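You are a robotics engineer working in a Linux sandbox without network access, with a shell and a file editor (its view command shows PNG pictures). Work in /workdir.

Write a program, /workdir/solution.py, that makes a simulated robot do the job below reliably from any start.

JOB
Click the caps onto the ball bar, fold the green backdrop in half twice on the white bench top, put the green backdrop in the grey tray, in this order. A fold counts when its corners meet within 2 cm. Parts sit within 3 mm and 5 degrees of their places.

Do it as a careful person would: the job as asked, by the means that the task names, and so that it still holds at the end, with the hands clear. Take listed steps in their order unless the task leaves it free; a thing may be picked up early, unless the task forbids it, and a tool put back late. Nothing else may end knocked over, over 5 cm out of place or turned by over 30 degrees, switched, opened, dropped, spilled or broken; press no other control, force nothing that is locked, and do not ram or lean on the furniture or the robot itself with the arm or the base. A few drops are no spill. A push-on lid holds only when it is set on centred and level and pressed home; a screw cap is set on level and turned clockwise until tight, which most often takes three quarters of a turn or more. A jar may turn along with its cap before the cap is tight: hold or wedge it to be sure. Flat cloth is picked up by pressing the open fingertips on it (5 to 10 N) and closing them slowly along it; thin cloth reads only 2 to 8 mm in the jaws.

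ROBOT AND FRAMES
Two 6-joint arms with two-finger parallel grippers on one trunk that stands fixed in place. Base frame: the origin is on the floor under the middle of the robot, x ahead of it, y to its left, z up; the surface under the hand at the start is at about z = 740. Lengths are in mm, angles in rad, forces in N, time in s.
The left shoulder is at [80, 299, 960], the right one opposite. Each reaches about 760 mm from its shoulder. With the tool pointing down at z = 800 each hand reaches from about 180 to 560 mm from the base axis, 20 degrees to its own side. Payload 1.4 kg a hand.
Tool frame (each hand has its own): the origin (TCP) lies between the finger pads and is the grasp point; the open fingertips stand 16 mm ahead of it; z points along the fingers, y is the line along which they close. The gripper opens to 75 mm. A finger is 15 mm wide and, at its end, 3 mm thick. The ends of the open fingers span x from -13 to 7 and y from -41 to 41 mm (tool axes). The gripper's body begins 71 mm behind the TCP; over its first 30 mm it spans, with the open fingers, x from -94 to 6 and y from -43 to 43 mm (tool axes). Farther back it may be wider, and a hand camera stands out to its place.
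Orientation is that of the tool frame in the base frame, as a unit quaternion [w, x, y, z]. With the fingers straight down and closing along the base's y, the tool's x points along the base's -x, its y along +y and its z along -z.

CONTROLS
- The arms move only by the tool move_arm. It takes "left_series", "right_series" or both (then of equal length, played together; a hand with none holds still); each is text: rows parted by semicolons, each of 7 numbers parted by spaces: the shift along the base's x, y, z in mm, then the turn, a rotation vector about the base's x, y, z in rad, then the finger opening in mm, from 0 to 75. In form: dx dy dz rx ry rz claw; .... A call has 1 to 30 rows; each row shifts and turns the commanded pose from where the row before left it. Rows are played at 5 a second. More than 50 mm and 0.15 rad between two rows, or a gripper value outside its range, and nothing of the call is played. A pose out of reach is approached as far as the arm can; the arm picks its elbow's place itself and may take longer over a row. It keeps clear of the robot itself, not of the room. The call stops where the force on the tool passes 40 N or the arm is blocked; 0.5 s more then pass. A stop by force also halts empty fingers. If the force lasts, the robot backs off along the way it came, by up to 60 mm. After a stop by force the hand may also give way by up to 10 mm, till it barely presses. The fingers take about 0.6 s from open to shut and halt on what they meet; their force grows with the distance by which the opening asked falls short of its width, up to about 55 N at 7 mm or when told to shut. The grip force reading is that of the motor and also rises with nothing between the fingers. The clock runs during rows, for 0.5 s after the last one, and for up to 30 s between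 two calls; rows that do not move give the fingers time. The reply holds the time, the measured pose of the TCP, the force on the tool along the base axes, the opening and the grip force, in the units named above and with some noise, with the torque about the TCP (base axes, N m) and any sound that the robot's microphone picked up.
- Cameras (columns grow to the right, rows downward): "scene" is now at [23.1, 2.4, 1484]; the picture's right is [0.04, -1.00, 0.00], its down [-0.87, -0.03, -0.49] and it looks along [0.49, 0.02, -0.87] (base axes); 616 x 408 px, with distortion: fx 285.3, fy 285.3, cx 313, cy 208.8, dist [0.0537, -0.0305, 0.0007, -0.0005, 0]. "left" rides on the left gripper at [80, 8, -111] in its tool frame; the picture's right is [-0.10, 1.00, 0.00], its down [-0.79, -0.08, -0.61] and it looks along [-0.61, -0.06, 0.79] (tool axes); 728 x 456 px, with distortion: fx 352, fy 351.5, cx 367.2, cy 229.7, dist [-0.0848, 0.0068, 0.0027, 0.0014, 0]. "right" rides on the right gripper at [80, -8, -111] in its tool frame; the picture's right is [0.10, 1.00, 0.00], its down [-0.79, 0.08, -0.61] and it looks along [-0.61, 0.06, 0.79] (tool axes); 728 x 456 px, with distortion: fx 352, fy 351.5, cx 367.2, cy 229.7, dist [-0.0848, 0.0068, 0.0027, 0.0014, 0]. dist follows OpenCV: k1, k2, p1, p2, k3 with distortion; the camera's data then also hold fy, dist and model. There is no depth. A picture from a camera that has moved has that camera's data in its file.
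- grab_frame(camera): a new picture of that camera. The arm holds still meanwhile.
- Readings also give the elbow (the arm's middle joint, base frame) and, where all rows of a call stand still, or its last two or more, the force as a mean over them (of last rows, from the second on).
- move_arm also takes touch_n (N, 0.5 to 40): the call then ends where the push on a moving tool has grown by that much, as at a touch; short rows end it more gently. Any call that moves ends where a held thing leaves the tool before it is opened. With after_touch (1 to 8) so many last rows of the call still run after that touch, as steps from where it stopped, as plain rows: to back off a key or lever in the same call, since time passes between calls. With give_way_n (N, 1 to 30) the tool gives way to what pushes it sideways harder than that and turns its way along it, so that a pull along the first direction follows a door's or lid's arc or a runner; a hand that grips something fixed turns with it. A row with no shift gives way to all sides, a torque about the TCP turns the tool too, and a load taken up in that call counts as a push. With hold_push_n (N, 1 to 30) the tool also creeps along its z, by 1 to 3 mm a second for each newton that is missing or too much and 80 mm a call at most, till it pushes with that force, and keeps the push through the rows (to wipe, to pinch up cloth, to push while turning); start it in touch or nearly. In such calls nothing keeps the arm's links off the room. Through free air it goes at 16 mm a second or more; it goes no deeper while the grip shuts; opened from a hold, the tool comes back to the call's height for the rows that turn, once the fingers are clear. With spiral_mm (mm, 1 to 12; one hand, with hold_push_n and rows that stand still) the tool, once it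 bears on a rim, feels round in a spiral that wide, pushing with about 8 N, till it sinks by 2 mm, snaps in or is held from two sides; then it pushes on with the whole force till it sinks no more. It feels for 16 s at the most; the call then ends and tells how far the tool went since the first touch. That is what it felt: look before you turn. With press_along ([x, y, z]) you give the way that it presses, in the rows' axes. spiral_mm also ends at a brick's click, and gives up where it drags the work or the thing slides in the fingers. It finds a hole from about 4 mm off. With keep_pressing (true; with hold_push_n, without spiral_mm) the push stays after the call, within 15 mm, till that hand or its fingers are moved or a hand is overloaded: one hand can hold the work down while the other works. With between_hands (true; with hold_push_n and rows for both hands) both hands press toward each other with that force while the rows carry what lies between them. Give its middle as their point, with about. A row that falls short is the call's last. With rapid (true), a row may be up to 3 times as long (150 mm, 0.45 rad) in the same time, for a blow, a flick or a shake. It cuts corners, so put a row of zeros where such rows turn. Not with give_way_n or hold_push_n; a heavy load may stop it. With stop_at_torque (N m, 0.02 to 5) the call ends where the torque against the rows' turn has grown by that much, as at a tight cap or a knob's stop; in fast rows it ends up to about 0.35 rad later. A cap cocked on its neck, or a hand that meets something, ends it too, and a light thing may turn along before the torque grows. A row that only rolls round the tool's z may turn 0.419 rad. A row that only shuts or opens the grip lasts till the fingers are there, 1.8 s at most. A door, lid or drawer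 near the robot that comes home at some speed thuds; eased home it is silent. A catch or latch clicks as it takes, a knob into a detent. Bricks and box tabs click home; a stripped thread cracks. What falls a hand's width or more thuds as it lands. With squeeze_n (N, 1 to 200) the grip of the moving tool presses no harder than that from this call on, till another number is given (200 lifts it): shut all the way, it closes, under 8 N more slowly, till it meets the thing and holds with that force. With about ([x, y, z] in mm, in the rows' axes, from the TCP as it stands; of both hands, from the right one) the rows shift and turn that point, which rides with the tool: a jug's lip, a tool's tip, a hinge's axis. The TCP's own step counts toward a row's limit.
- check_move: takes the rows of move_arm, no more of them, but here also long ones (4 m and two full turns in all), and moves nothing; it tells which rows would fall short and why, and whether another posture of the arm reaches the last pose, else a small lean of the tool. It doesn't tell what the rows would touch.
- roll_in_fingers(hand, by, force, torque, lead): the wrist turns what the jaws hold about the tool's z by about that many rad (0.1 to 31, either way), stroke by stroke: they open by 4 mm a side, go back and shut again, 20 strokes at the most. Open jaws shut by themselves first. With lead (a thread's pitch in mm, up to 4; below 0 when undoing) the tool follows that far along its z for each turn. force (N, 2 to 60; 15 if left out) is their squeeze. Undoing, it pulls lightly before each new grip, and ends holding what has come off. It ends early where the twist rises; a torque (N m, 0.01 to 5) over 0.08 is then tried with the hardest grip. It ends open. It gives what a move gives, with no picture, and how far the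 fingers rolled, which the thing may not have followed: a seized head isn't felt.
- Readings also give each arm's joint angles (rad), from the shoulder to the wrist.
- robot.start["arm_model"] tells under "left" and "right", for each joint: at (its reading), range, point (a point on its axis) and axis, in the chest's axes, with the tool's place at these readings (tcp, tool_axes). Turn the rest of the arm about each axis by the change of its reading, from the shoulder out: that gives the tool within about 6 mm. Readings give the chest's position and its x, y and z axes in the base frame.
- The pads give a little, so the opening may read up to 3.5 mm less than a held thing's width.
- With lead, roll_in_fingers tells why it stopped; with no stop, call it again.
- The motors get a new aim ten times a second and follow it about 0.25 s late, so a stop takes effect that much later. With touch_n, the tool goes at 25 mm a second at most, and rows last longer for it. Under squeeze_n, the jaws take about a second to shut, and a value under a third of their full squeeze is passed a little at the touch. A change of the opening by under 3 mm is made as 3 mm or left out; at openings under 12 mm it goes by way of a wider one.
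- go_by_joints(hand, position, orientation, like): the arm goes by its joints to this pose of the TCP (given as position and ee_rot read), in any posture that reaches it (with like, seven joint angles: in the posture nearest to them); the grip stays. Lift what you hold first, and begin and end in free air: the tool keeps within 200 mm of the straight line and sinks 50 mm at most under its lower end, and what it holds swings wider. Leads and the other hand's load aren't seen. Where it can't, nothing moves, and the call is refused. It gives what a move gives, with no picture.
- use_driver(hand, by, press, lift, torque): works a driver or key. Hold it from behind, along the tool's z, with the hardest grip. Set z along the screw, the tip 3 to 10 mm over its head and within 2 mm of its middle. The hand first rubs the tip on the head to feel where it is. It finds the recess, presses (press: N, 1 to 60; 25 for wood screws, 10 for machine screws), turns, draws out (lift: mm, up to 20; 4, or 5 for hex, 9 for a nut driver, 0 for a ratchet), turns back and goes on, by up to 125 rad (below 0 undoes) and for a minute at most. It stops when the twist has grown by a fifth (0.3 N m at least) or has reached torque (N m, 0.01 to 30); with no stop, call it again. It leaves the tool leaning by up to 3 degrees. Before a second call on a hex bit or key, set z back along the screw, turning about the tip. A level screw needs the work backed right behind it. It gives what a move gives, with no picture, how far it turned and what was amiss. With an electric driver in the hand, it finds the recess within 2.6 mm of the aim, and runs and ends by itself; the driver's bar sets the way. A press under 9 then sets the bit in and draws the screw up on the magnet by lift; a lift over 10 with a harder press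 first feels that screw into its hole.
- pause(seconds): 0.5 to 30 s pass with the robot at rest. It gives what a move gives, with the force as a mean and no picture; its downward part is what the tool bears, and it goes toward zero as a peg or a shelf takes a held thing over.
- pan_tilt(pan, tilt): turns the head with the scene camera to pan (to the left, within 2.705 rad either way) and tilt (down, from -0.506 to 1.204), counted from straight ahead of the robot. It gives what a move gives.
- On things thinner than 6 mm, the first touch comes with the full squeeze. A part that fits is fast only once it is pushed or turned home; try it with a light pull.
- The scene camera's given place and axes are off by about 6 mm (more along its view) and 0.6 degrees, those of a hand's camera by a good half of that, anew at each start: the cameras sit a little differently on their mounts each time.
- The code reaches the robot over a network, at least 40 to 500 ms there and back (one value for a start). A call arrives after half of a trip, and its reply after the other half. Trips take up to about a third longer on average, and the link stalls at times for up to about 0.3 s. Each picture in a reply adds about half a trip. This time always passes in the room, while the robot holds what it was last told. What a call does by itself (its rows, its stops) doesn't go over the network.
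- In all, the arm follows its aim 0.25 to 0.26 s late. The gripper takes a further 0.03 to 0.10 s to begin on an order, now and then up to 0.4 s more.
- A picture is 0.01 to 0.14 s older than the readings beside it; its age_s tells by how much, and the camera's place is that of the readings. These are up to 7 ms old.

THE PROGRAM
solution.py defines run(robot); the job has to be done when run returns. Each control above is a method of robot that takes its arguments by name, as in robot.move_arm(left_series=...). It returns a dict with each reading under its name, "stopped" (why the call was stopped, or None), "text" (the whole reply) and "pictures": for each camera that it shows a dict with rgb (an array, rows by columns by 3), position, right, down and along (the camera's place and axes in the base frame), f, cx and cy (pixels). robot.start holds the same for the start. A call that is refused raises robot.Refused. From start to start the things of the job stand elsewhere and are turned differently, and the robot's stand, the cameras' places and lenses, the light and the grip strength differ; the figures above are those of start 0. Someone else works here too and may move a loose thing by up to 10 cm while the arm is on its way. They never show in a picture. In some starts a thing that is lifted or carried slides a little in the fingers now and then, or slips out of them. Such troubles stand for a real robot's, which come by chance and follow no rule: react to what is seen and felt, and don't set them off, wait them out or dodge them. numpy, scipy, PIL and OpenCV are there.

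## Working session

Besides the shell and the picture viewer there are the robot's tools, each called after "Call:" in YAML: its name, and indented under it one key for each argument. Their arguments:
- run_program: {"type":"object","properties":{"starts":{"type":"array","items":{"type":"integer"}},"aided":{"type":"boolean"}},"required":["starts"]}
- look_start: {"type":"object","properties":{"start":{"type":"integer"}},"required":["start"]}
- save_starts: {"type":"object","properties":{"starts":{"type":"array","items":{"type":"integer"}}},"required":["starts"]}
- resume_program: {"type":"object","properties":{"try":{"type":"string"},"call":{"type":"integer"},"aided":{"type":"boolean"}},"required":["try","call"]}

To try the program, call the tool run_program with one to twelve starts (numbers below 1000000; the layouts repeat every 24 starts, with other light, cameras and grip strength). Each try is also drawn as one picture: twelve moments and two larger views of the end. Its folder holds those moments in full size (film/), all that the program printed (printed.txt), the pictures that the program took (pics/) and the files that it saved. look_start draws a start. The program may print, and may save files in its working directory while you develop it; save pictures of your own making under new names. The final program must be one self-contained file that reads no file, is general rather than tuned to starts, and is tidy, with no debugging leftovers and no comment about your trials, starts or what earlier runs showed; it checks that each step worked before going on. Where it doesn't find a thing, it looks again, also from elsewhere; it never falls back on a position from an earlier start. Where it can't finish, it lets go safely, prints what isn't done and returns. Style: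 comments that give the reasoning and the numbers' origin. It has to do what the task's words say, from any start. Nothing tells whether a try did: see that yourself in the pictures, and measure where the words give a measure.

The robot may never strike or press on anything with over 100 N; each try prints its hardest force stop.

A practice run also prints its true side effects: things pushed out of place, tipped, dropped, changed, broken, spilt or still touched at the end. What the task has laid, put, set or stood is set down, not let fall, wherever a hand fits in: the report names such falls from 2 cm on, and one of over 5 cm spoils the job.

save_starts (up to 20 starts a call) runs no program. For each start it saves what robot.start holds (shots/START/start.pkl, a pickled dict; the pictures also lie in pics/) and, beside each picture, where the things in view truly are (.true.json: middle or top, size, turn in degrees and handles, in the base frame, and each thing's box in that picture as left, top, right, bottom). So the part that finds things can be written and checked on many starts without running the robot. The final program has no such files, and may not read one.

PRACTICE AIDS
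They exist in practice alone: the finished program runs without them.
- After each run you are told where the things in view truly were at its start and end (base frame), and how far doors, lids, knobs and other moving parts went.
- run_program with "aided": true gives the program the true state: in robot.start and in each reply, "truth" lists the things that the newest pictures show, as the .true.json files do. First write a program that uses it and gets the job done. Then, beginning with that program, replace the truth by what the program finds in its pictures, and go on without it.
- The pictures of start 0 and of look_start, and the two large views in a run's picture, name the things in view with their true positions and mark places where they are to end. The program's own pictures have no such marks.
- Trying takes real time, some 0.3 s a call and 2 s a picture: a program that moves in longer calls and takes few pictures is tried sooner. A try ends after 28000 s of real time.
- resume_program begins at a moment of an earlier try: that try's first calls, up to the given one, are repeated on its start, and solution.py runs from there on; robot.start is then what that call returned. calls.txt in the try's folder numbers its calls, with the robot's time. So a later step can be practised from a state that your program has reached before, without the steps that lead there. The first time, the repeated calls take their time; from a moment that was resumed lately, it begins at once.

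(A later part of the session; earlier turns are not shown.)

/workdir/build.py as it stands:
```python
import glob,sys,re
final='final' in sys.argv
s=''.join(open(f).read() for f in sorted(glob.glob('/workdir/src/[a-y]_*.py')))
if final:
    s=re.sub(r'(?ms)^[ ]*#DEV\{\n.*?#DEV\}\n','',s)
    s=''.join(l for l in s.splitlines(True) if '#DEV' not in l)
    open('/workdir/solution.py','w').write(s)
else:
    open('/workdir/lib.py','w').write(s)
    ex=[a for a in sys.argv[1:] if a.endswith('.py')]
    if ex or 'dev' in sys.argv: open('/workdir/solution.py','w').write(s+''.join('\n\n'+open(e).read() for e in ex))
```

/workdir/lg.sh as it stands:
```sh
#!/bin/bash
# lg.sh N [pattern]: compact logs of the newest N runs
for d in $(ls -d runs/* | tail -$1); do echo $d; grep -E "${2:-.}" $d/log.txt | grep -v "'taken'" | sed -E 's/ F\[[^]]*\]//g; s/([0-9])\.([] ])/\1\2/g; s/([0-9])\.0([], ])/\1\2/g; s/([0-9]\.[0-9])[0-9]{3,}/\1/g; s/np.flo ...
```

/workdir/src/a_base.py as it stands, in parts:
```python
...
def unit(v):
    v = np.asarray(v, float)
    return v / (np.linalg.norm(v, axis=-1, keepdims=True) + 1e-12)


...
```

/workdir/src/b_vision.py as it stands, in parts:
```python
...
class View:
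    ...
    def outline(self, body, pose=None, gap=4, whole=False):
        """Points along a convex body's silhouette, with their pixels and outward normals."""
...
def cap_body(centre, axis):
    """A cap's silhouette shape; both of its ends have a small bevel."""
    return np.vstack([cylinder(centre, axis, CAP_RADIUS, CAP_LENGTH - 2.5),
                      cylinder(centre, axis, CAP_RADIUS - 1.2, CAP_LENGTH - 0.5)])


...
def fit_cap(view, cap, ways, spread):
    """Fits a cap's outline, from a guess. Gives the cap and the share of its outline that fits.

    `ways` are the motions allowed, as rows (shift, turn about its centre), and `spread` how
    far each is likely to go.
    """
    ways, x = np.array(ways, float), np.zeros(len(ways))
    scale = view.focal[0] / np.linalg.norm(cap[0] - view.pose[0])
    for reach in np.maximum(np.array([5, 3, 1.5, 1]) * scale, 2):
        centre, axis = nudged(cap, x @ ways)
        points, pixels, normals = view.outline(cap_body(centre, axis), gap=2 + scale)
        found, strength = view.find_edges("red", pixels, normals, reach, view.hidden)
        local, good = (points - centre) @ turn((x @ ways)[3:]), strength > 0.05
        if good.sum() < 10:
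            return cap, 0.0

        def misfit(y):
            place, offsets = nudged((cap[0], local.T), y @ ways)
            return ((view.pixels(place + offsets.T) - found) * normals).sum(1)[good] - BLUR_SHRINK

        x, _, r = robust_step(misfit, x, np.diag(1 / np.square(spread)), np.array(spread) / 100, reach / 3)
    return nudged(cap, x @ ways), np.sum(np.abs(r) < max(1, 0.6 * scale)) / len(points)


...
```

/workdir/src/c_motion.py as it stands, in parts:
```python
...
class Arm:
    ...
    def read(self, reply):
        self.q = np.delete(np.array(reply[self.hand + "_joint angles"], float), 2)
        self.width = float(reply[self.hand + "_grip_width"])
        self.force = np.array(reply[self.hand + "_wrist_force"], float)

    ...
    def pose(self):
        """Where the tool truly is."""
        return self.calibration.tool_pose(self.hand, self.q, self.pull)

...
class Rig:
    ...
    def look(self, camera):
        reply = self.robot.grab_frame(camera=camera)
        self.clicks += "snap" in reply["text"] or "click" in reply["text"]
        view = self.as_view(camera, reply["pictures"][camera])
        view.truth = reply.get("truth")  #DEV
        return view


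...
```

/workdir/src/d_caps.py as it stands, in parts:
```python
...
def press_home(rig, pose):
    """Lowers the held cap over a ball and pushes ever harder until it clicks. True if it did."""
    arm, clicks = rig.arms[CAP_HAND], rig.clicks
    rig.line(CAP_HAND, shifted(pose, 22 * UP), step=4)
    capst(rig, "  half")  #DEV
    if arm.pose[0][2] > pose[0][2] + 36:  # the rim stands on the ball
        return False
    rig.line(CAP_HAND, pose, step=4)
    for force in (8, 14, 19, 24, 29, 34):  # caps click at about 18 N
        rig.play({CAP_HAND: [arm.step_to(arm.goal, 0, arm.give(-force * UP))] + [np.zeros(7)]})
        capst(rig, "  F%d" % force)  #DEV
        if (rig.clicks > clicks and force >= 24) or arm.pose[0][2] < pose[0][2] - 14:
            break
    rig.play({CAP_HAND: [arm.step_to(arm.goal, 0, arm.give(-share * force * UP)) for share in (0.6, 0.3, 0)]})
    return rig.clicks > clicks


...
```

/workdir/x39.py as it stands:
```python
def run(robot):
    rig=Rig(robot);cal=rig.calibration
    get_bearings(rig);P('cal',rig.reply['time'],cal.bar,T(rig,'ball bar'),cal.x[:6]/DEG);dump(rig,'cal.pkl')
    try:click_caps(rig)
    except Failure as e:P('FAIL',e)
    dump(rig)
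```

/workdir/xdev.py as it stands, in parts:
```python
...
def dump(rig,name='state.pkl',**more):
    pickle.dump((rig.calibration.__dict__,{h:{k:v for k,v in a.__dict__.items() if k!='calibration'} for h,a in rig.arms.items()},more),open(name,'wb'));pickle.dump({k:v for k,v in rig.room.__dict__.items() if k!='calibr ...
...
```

```bash
cd /workdir; W=200 ./lg.sh 1 | sed 's/array//g'
```

```text
runs/079_start0
cal 58.7 [368.96 290.68 0 ] [{'name': 'ball bar', 'centre': [383, 290, 771], 'size': [44, 260, 62], 'yaw': -90, 'tilt': 0, 'foot_top_z': [740, 802]}] [-0.26 -0.27 0.94 2.44 0.02 0.78]
survey 64.5 set() [[267, 364, 759], [348, 395, 759], [461, 379, 759], [634, 451, 759]] [369 291.13 0 ]
 inspect (([264.59, 362.74, 757.99]), ([0.8, 0.6, 0 ])) (np.float32(0.8), (1.0)) 0.5 0.6 0.2
 take [-100 0 5] direct -0.9 pick 11.7 11.9
 above [-1.35 -1.68 2.48] 0.9
 at t 88.4 [264.53 360.19 766.49] e [-0.07 -0.08 0.34] [-0.1 -0.09 -0.22] F [ 1 -2.1 4.1] w 58.1 0 [([281, 362, 759], -144, 90)]
 grip [ 0.22 -0.04 -0.17] 1.9 0.4 0.2 0.9
 lay ((11.5), (([528.92, 440.73, 759 ]), ([ 0.71, -0.71, 0 ])), np.int64(5))
 laid t 108 [524.58 437.23 761.6 ] e [-4.99 -0.83 -1.01] [ 0.22 1.04 -0.11] F [-12.6 -3.4 4.3] w 58.1 0.6 [([543, 439, 759], 45, 90)]
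survey 114.6 set() [[346, 393, 759], [459, 377, 759], [524, 437, 759], [632, 448, 759]] [367.64 289.01 0 ]
 inspect (([343.91, 393.11, 759.12]), ([-0.98, 0.2 , 0 ])) (np.float32(0.8), (0.9)) 0.6 0.9 -0.1
 take [-90 0 1] direct 2.7 pick 11.8 11.8
 above [ 0.73 -0.37 1.14] 0.9
 at t 135 [343.57 391.81 761.07] e [-0.53 -1.38 -0.81] [-0.14 -0.02 0.18] F [0.3 0.8 2.9] w 58.1 0.1 [([361, 394, 759], 169, 90)]
 grip [-0.6 -0.04 0.33] 1.3 0.4 0.4 0.9
 lay ((11.5), (([328.93, 405.67, 759 ]), ([ 0.71, -0.71, 0 ])), np.int64(4))
 laid t 151.4 [326.64 405.49 759.61] e [-1.67 -0.07 0.63] [-0.19 0.49 -0.06] F [ 0.6 -3.2 8 ] w 57.5 0.1 [([347, 408, 759], 44, 90)]
survey 156.5 set() [[330, 407, 759], [460, 377, 759], [524, 437, 759], [632, 448, 759]] [367.74 289.06 0 ]
 inspect (([330.32, 407.13, 759.29]), ([-0.7 , 0.72, 0 ])) (np.float32(0.9), (1.0)) 0.6 0.9 -0.1
 take [-45 8 1] direct 11.5 pick 11.5 11.6
 above [0.16 0.13 1.04] 0.9
 at t 180.9 [322.76 412.94 759.69] e [-1.99 0.38 -2.12] [0.03 0.44 0.25] F [0.2 1.1 3.1] w 57.8 0.1 [([347, 408, 759], 44, 90)]
 grip [-3.62 -0.29 2.89] -0.9 0.4 0.9 0.8
 grip [ 1.98 0.03 -3.49] 1.7 0.5 0.9 1.1
 over 0 True ((0.9), (5.6), 208) [-0.18 1.9 -3.88]
 over t 192.9 [262.16 290.5 848.74] e [-1.13 -0.02 -2.01] [0.27 0.19 0.21] F [-0.2 -1.7 2.5] w 36.4 54 [([279, 288, 839], -73, 1)]
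 half t 195.7 [261.05 291.72 815.09] e [-2.31 1.25 0.34] [0.5 0.56 0.29] F [-0.1 -0.8 4.3] w 36.4 54.9 [([278, 289, 805], -73, 0)]
 F8 t 198.6 [261.83 291.51 792.64] e [-1.72 1.17 -0.11] [0.16 0.53 0.22] F [-4 1.8 13.8] w 36.4 54.9 [([278, 290, 784], -73, 0)]
 REPLY 199.6 ['heard: snap']
 F14 t 199.6 [262.43 291.69 790.81] e [-1.12 1.35 -1.94] [-0.01 0.33 0.33] F [-3.1 2.1 16.7] w 36.4 54.6 [([278, 290, 783], -73, 0)]
 F19 t 200.5 [262.56 291.26 790.03] e [-0.99 0.93 -2.72] [-0.06 0.37 0.43] F [-3.8 3.4 22.5] w 36.4 54.2 [([278, 290, 783], -73, 0)]
 F24 t 201.5 [262.6 291.27 789.22] e [-0.95 0.94 -3.53] [-0.08 0.4 0.39] F [-1.9 0.9 25.2] w 36.4 54.4 [([278, 290, 783], -73, 0)]
survey 210.9 {0} [[460, 379, 759], [525, 439, 759], [633, 450, 759]] [368.23 290.5 0.01]
 inspect (([459.89, 380.35, 759.45]), ([-0.86, 0.51, 0 ])) (np.float32(0.8), (1.0)) 0.6 0.9 -0.1
 take [-45 8 1] direct 11.7 pick 11.7 11.7
 above [-0.24 -1 0.54] 0.9
 at t 229.6 [452.36 384.47 760.56] e [ 0.32 -0.25 -1.07] [ 0.28 -0.14 0.09] F [-2.7 0.4 4.4] w 58.1 0.1 [([476, 379, 759], 149, 90)]
 grip [-3.7 -0.11 2.99] -1.2 0.4 0.9 0.9
 grip [ 2.76 0.1 -4.49] 1.6 0.5 0.9 1.1
 over 3 True ((0.9), (3.1), 240) [-1.13 0.83 -5.12]
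 over t 243.3 [470.47 291.26 849.44] e [-1.63 -0.93 0.47] [-0.1 0.32 0.09] F [-7.3 3.1 -0.3] w 37.1 55.3 [([486, 289, 842], -83, 1)]
 half t 246.1 [471.66 291.54 813.94] e [-0.32 -1.74 -0.18] [ 0.35 0.02 -0.27] F [ 0.7 -0.7 3.2] w 37.1 55 [([488, 289, 806], -83, 0)]
 F8 t 249 [471.79 291.01 789.16] e [-0.39 -2.21 -3.03] [-0.04 -0.15 -0.28] F [-6.8 5.3 12.3] w 37.1 55 [([488, 289, 784], -83, 0)]
 REPLY 250 ['heard: snap']
 F14 t 250 [472.02 290.6 786.62] e [-0.15 -2.62 -5.57] [-0.2 -0.12 -0.21] F [-4.3 3.2 16.9] w 37.1 54.9 [([488, 290, 783], -83, 0)]
 F19 t 250.9 [472.21 290.31 785.67] e [ 0.04 -2.91 -6.52] [-0.34 -0.23 -0.16] F [-3.2 1.1 20.7] w 37.1 55 [([488, 290, 783], -83, 0)]
 F24 t 251.9 [471.54 290.08 783.29] e [-0.63 -3.14 -8.9 ] [-0.55 0.04 -0.14] F [-3 3 25.8] w 37.1 54.8 [([488, 290, 783], -83, 0)]
survey 260.9 {0, 3} [[524, 440, 759], [633, 451, 759]] [367.35 290.49 0.01]
 inspect (([526.86, 441.36, 760.09]), ([-0.71, 0.71, 0 ])) (np.float32(0.9), (1.0)) 0.7 0.9 -0.1
 take [-45 8 1] direct 11.6 pick 11.6 11.6
 above [-0.4 -0.29 -0.29] 0.9
 at t 279.9 [517.42 444.94 759.45] e [-3.46 -1.19 -1.96] [-0.22 0.49 0.17] F [-8.2 -5.3 2.8] w 57.8 0.1 [([543, 439, 759], 45, 90)]
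 grip [-3.4 -0.31 2.83] -1.2 0.4 0.9 1.0
 grip [ 2.88 0.17 -3.95] 2.2 0.4 0.9 1.1
 over 1 True ((0.9), (3.2), 254) [-0.76 -0.05 -4.83]
 over t 292 [330.63 290.83 847.78] e [-0.36 -0.35 -0.12] [-0.22 0.21 -0 ] F [-0.1 -0.9 2.5] w 36 53.9 [([348, 288, 839], -70, 1)]
 half t 294.5 [330.48 291.76 815.5 ] e [-1.17 1.12 1.74] [ 0.56 0.44 -0.37] F [ 1.1 -0.1 3.6] w 36 54.1 [([348, 289, 807], -70, 0)]
 F8 t 297.5 [331.15 291.44 790.72] e [-0.49 0.79 -1.04] [ 0.21 0.2 -0.14] F [-4.7 3.1 12 ] w 36 54.4 [([348, 290, 784], -70, 0)]
 REPLY 298.4 ['heard: snap']
 F14 t 298.4 [331.35 290.65 788.9 ] e [-0.29 -0 -2.85] [ 0.08 0.07 -0.23] F [-3.2 3.8 16.8] w 36 54.6 [([348, 290, 783], -70, 0)]
 F19 t 299.4 [331.41 290.33 788.06] e [-0.23 -0.32 -3.7 ] [-0.06 -0.05 -0.13] F [-2 3.3 20.1] w 36 54.7 [([348, 290, 783], -70, 0)]
 F24 t 300.4 [331.51 290.56 786.76] e [-0.12 -0.09 -5 ] [-0.22 -0.13 0.04] F [-4.2 3.1 26 ] w 36 53.4 [([348, 290, 783], -70, 0)]
survey 310.5 {0, 1, 3} [[632, 452, 759]] [366.93 291.02 0.01]
 inspect (([636.96, 454.01, 760.48]), ([-0.86, 0.52, 0 ])) (np.float32(0.8), (1.0)) 0.7 0.4 0.2
 take [130 0 1] direct -9 pick 11.7 11.7
 above [ 0.57 1.48 -0.3 ] 0.9
 at t 334.2 [636.8 455.38 760.49] e [ 0.42 -2.46 -1.64] [ 0.11 -0.18 -0.25] F [-8.9 -3.8 2.8] w 58.1 0.1 [([653, 451, 759], -31, 90)]
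 grip [-1.02 -0.18 0.58] 3.0 0.3 0.9 0.1
 lay ((10.6), (([528.92, 440.73, 759 ]), ([-0.38, 0.92, 0 ])), np.int64(13))
 laid t 346 [520.85 435.29 758.85] e [-8.11 -4.81 -0.03] [-1.45 1.4 0.05] F [-0.3 0.3 6.1] w 57.8 0 [([546, 435, 759], 22, 90)]
survey 352.6 {0, 1, 3} [[526, 438, 759]] [367.09 291.17 0.01]
 inspect (([528.68, 438 , 759.5 ]), ([-0.37, 0.93, 0 ])) (np.float32(0.9), (0.9)) 0.6 0.4 0.2
 take [-50 8 5] direct 11.2 pick 11.2 11.6
 above [ 1.92 0.41 -0.28] 0.9
 at t 377 [533.33 425.77 761.67] e [-1.68 -0.98 -2.79] [ 0.03 0.34 -0.04] F [-12.2 -1.2 2.9] w 58.1 0.3 [([546, 435, 759], 22, 90)]
 grip [-4.17 -0.11 -0.42] -0.6 0.5 0.9 1.0
 grip [ 0.64 -0.02 4.27] 6.5 0.4 0.9 1.1
 over 2 True ((0.9), (3.0), 235) [-0.31 -2.18 2.64]
 over t 395.1 [401.26 288.49 857.14] e [-0.07 0.31 0.18] [0.06 0 0.04] F [ 5.5 -4.3 -2.5] w 36 55.2 [([418, 284, 843], -98, 8)]
 half t 397.6 [400.43 293.19 829.43] e [-1.22 4.18 7.27] [ 3.06 0.89 -1.07] F [-1.2 1.9 3.5] w 36 54.8 [([418, 290, 816], -99, 5)]
 F8 t 400.6 [400.46 292.5 801.47] e [-1.24 3.34 1.32] [ 2.07 0.11 -0.65] F [-2 3.6 10 ] w 36 54.8 [([418, 291, 790], -99, 6)]
 F14 t 401.6 [400.38 292.54 799.68] e [-1.32 3.38 -0.48] [ 2.03 0.01 -0.64] F [-0.9 1.6 15.9] w 36 55.3 [([418, 291, 790], -99, 5)]
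 F19 t 402.5 [400.35 292.53 798.28] e [-1.35 3.38 -1.87] [ 2.21 0.04 -0.78] F [-1.3 1.3 19.8] w 36 54.6 [([418, 291, 790], -99, 5)]
 F24 t 403.5 [400.23 292.47 791.1 ] e [-1.47 3.31 -9.06] [ 2.12 -0.04 -0.76] F [ 0.3 0.4 22.6] w 36 54.9 [([418, 291, 784], -99, 4)]
 F29 t 404.4 [400.5 292.12 789.99] e [ -1.2 2.96 -10.16] [ 1.95 -0.19 -0.7 ] F [ 0.7 2 26.9] w 36 54.9 [([418, 291, 784], -99, 4)]
 REPLY 405.4 ['heard: snap']
 F34 t 405.4 [400.44 289.07 787.09] e [ -1.26 -0.09 -13.07] [ 1.62 -0.19 -1.09] F [ 1.4 -0.1 31.4] w 36 55 [([418, 290, 783], -99, 0)]
survey 416.2 {0, 1, 2, 3} [] [366.54 290.87 0.01]
```

```bash
cd /workdir
python3 - <<'E'
s=open('/workdir/src/b_vision.py').read()
s=s.replace('''        points, pixels, normals = view.outline(cap_body(centre, axis), gap=2 + scale)
''','''        body, facing = cap_body(centre, axis), unit(view.pose[0] - centre) @ axis
        if abs(facing) > 0.9:  # seen this nearly end on, the side mirrors the room and is not red
            body = body[(body - centre) @ axis * facing > 0]
        points, pixels, normals = view.outline(body, gap=2 + scale)
''')
open('/workdir/src/b_vision.py','w').write(s)
s=open('/workdir/src/c_motion.py').read()
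s=s.replace('''        view.truth = reply.get("truth")  #DEV
''','''        view.truth = reply.get("truth")  #DEV
        self.views = getattr(self, "views", []) + [(view, set(self.room.capped))]  #DEV
''')
open('/workdir/src/c_motion.py','w').write(s)
E
cat >> xdev.py <<'E'
def dump_views(rig):
    for v,_ in rig.views:v.field={k:f.astype(np.float16) for k,f in v.field.items() if 0}
    pickle.dump([(v.__dict__,c) for v,c in rig.views],open('views.pkl','wb'))
E
sed -i "s/    dump(rig)$/    dump(rig);dump_views(rig)/; s/T(rig,'ball bar'),cal.x\[:6\]\/DEG/T(rig,'ball bar')[0]['centre'],np.sqrt(np.diag(cal.cov))[48:51],cal.x[:6]\/DEG/" x39.py
sed -i '/capst(rig, "  F%d" % force)/d' src/d_caps.py; sed -i 's/^    return rig.clicks > clicks$/    capst(rig, "  F%d" % force)  #DEV\n    return rig.clicks > clicks/' src/d_caps.py
python3 build.py xdev.py x39.py
```

```text
(no output)
```

Call:
run_program:
  starts: [4,8,11,13]
  aided: true

```text
start 4: the program ran to its end; ended at 367 s after 223 calls; force stops 0; side effects: none; picture: runs/080_start4/film.png
truly, at the start (base frame, mm): sphere cap middle [381.0, 436.0, 759.0], turned -113.0 degrees; sphere cap middle [459.0, 395.0, 759.0], turned 19.0 degrees; sphere cap middle [662.0, 305.0, 759.0], turned 58.0 degrees; sphere cap middle [773.0, 303.0, 759.0], turned 151.0 degrees; green backdrop middle [551.0, 37.0, 741.0], its own corners [[384.0, 213.0, 741.0], [413.0, -165.0, 741.0], [720.0, -139.0, 741.0], [687.0, 237.0, 742.0]], 99% lying open; white bench top top [598.0, -295.0, 740.0], turned -90.0 degrees; tray top [534.0, -341.0, 744.0], turned -90.0 degrees; ball bar middle [483.0, 290.0, 771.0], turned -90.0 degrees
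truly, at the end (base frame, mm): sphere cap middle [378.0, 290.0, 783.0], turned -83.0 degrees; sphere cap middle [588.0, 290.0, 783.0], turned -94.0 degrees; sphere cap middle [448.0, 290.0, 783.0], turned -63.0 degrees; sphere cap middle [518.0, 290.0, 783.0], turned 105.0 degrees; green backdrop middle [551.0, 37.0, 741.0], its own corners [[384.0, 213.0, 741.0], [413.0, -165.0, 741.0], [720.0, -139.0, 741.0], [687.0, 237.0, 742.0]], 99% lying open; white bench top top [598.0, -295.0, 740.0], turned -90.0 degrees; tray top [534.0, -341.0, 744.0], turned -90.0 degrees; ball bar middle [483.0, 290.0, 771.0], turned -90.0 degrees; grey tray middle [534.0, -341.0, 752.0], turned -90.0 degrees

start 8: the program ran to its end; ended at 908 s after 509 calls; force stops 0; side effects: bd cap0 is still touched; picture: runs/080_start8/film.png
truly, at the start (base frame, mm): sphere cap middle [396.0, 356.0, 759.0], turned -61.0 degrees; sphere cap middle [517.0, 349.0, 759.0], turned 155.0 degrees; sphere cap middle [564.0, 278.0, 759.0], turned 156.0 degrees; sphere cap middle [723.0, 272.0, 759.0], turned 1.0 degrees; green backdrop middle [544.0, -51.0, 741.0], its own corners [[375.0, 124.0, 741.0], [408.0, -254.0, 741.0], [714.0, -226.0, 741.0], [679.0, 150.0, 742.0]], 99% lying open; white bench top top [648.0, -395.0, 740.0], turned -90.0 degrees; tray top [537.0, -461.0, 744.0], turned -85.0 degrees; ball bar middle [533.0, 190.0, 771.0], turned -90.0 degrees
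truly, at the end (base frame, mm): sphere cap middle [283.0, 122.0, 1266.0], turned -177.0 degrees; sphere cap middle [517.0, 349.0, 759.0], turned 155.0 degrees; sphere cap middle [564.0, 278.0, 759.0], turned 156.0 degrees; sphere cap middle [723.0, 272.0, 759.0], turned 1.0 degrees; green backdrop middle [515.0, -82.0, 746.0], its own corners [[360.0, 90.0, 741.0], [412.0, -264.0, 741.0], [715.0, -209.0, 741.0], [539.0, 31.0, 750.0]], 68% lying open; white bench top top [648.0, -395.0, 740.0], turned -90.0 degrees; tray top [537.0, -461.0, 744.0], turned -85.0 degrees

start 11: the program ran to its end; ended at 925 s after 616 calls; force stops 0; side effects: none; picture: runs/080_start11/film.png
truly, at the start (base frame, mm): sphere cap middle [506.0, 302.0, 765.0], turned -75.0 degrees; sphere cap middle [701.0, 381.0, 759.0], turned -8.0 degrees; sphere cap middle [517.0, 391.0, 759.0], turned 7.0 degrees; sphere cap middle [432.0, 317.0, 759.0], turned 64.0 degrees; green backdrop middle [582.0, -9.0, 741.0], its own corners [[406.0, 158.0, 741.0], [455.0, -218.0, 741.0], [760.0, -177.0, 741.0], [708.0, 198.0, 742.0]], 99% lying open; white bench top top [648.0, -345.0, 740.0], turned -90.0 degrees; tray top [524.0, -404.0, 744.0], turned -92.0 degrees; ball bar middle [533.0, 240.0, 771.0], turned -90.0 degrees
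truly, at the end (base frame, mm): sphere cap middle [428.0, 240.0, 783.0], turned -120.0 degrees; sphere cap middle [532.0, 318.0, 759.0], turned -90.0 degrees; sphere cap middle [498.0, 240.0, 783.0], turned 92.0 degrees; sphere cap middle [568.0, 240.0, 783.0], turned 112.0 degrees; green backdrop middle [583.0, -9.0, 741.0], its own corners [[412.0, 162.0, 741.0], [455.0, -218.0, 741.0], [760.0, -177.0, 741.0], [709.0, 198.0, 742.0]], 98% lying open; white bench top top [648.0, -345.0, 740.0], turned -90.0 degrees; tray top [524.0, -404.0, 744.0], turned -92.0 degrees; ball bar middle [533.0, 240.0, 771.0], turned -90.0 degrees

start 13: the program ran to its end; ended at 794 s after 364 calls; force stops 0; side effects: none; picture: runs/080_start13/film.png
truly, at the start (base frame, mm): sphere cap middle [421.0, 440.0, 759.0], turned 102.0 degrees; sphere cap middle [780.0, 318.0, 759.0], turned 35.0 degrees; sphere cap middle [340.0, 428.0, 759.0], turned 155.0 degrees; sphere cap middle [630.0, 377.0, 759.0], turned 15.0 degrees; green backdrop middle [499.0, 43.0, 741.0], its own corners [[338.0, 225.0, 741.0], [354.0, -154.0, 741.0], [662.0, -140.0, 741.0], [642.0, 238.0, 742.0]], 99% lying open; white bench top top [598.0, -295.0, 740.0], turned -90.0 degrees; tray top [487.0, -348.0, 744.0], turned -90.0 degrees; ball bar middle [483.0, 290.0, 771.0], turned -90.0 degrees; grey tray middle [487.0, -348.0, 752.0], turned -90.0 degrees
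truly, at the end (base frame, mm): sphere cap middle [378.0, 290.0, 783.0], turned -89.0 degrees; sphere cap middle [780.0, 318.0, 759.0], turned 35.0 degrees; sphere cap middle [588.0, 290.0, 783.0], turned -96.0 degrees; sphere cap middle [448.0, 290.0, 783.0], turned -101.0 degrees; green backdrop middle [500.0, 64.0, 741.0], its own corners [[333.0, 242.0, 741.0], [367.0, -145.0, 741.0], [672.0, -108.0, 741.0], [636.0, 264.0, 742.0]], 99% lying open; white bench top top [598.0, -295.0, 740.0], turned -90.0 degrees; tray top [487.0, -348.0, 744.0], turned -90.0 degrees; ball bar middle [483.0, 290.0, 771.0], turned -90.0 degrees; grey tray middle [487.0, -348.0, 752.0], turned -90.0 degrees
```

```bash
cd /workdir; c(){ sed -E 's/ F ?\[[^]]*\]//g; s/([0-9])\.([] ,])/\1\2/g; s/([0-9])\.0([], ])/\1\2/g; s/([0-9]\.[0-9])[0-9]{3,}/\1/g; s/np.float(32|64)|np.int64|array//g; s/ +/ /g' | cut -c1-${1:-190}; }; for s in 4 8 11 13; do grep -h "^cal" runs/080_start$s/log.txt | c; done; echo == 8; head -42 runs/080_start8/log.txt | c; grep -c STOPPED runs/080_start8/log.txt; grep STOPPED runs/080_start8/log.txt | sort | uniq -c
```

```text
cal 47.8 [478.3 289.72 0.01] [483, 290, 771] [1.71 5.51 0.01] [-1.19 -1.29 1.39 0.34 -2.6 2.01]
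cal 43.5 [537.87 188.3 -0.01] [533, 190, 771] [2.41 6.25 0.01] [ 0.63 -0.67 0.67 -1.48 1.37 0.33]
cal 47.7 [528.68 242.27 0.01] [533, 240, 771] [1.71 6.22 0.01] [-0.32 -0.22 0.32 1.32 0.33 1.49]
cal 50.9 [486.61 296.28 0.01] [483, 290, 771] [1.5 5.74 0.01] [-0.28 -0.5 0.62 -1.31 1.39 0.31]
== 8
cal 43.5 [537.87 188.3 -0.01] [533, 190, 771] [2.41 6.25 0.01] [ 0.63 -0.67 0.67 -1.48 1.37 0.33]
survey 47.9 set() [[401, 358, 759], [526, 348, 759], [572, 277, 759], [730, 270, 759]] [537.82 188.24 -0.01]
 inspect (([397.85, 358.4 , 760.05]), ([-0.48, 0.88, 0 ])) ((0.9), (0.9)) 0.6 0.975 0.1
 take [60 8 10] direct 9.4 pick 9.4 11.7
 above [ 0.33 -1.65 1.28] 0.9
 at t 80.1 [407.06 346.05 773.44] e [ 1.21 -0.54 2.95] [-0.01 -0.48 0.05] w 58.1 0 [([396, 356, 759], -61, 90)]
 grip [-1.21 -0 3.85] 1.5 0.6 -0.1 0.9
 grip [-0.32 -0.03 1.18] 0.6 0.5 -0.1 0.8
 over 0 True ((0.9), (5.3), 56) [-2.1 -0.36 0.12]
 over t 95.7 [419.14 186.81 855.54] e [1.14 0.54 1.37] [-0.1 -0.39 0.26] w 36.5 49.9 [([429, 190, 842], -163, 2)]
 half t 98.8 [416.65 185.42 816.2 ] e [-1.02 -0.47 -2.32] [ 0.09 0.47 -0.12] w 36.5 49.7 [([427, 189, 804], -163, 1)]
 REPLY 103.8 ['heard: snap']
 REPLY 106.9 ['stops so far: 1', 'stopped in row 2 (left hand): the arm was blocked; the commanded pose is now the measured one']
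STOPPED stopped in row 2 (left hand): the arm was blocked; the commanded pose is now the measured one
 REPLY 108 ['stops so far: 1']
 REPLY 109.5 ['stops so far: 1']
 REPLY 111.2 ['stops so far: 1']
 grip [ 1.04 -0.25 -1.95] 2.2 0.5 -0.1 0.9
 REPLY 113.9 ['stops so far: 1']
 grip [-0.08 -0.11 0.06] 0.0 0.5 -0.1 0.8
 over 0 False 0 [-0.1 0.11 -0.04]
 REPLY 116.2 ['stops so far: 1']
 REPLY 117.5 ['stops so far: 1']
 REPLY 118.8 ['stops so far: 1']
 REPLY 120.2 ['stops so far: 1']
 REPLY 121.5 ['stops so far: 1']
 REPLY 122.7 ['stops so far: 1']
 REPLY 124 ['stops so far: 1']
 REPLY 125.3 ['stops so far: 1']
 REPLY 126.6 ['stops so far: 1']
 REPLY 127.9 ['stops so far: 1']
 REPLY 129.3 ['stops so far: 1']
 REPLY 130.6 ['stops so far: 1']
 REPLY 131.9 ['stops so far: 1']
 REPLY 133.2 ['stops so far: 1']
 REPLY 134.6 ['stops so far: 1']
 over t 134.6 [402.8 195.09 834.04] e [-15.95 5.63 -20.28] [ 2.43 6.01 -0.58] w 36.5 48.9 [([410, 196, 821], -167, 9)]
 REPLY 137.7 ['stops so far: 1']
 half t 137.7 [408.61 192.66 803.7 ] e [-11.57 4.41 -13.95] [ 0.98 3.17 -0.04] w 36.2 48.5 [([418, 194, 790], -167, 2)]
 REPLY 140 ['stops so far: 1']
 REPLY 141.5 ['stops so far: 1']
 REPLY 143 ['stops so far: 1']
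35
      1 STOPPED a pose was out of reach
      2 STOPPED stopped in row 2 (left hand): the arm was blocked (hand on something outside); the commanded pose is now the measured one
     15 STOPPED stopped in row 2 (left hand): the arm was blocked; the commanded pose is now the measured one
     17 STOPPED there is no room to lay the cap down
```

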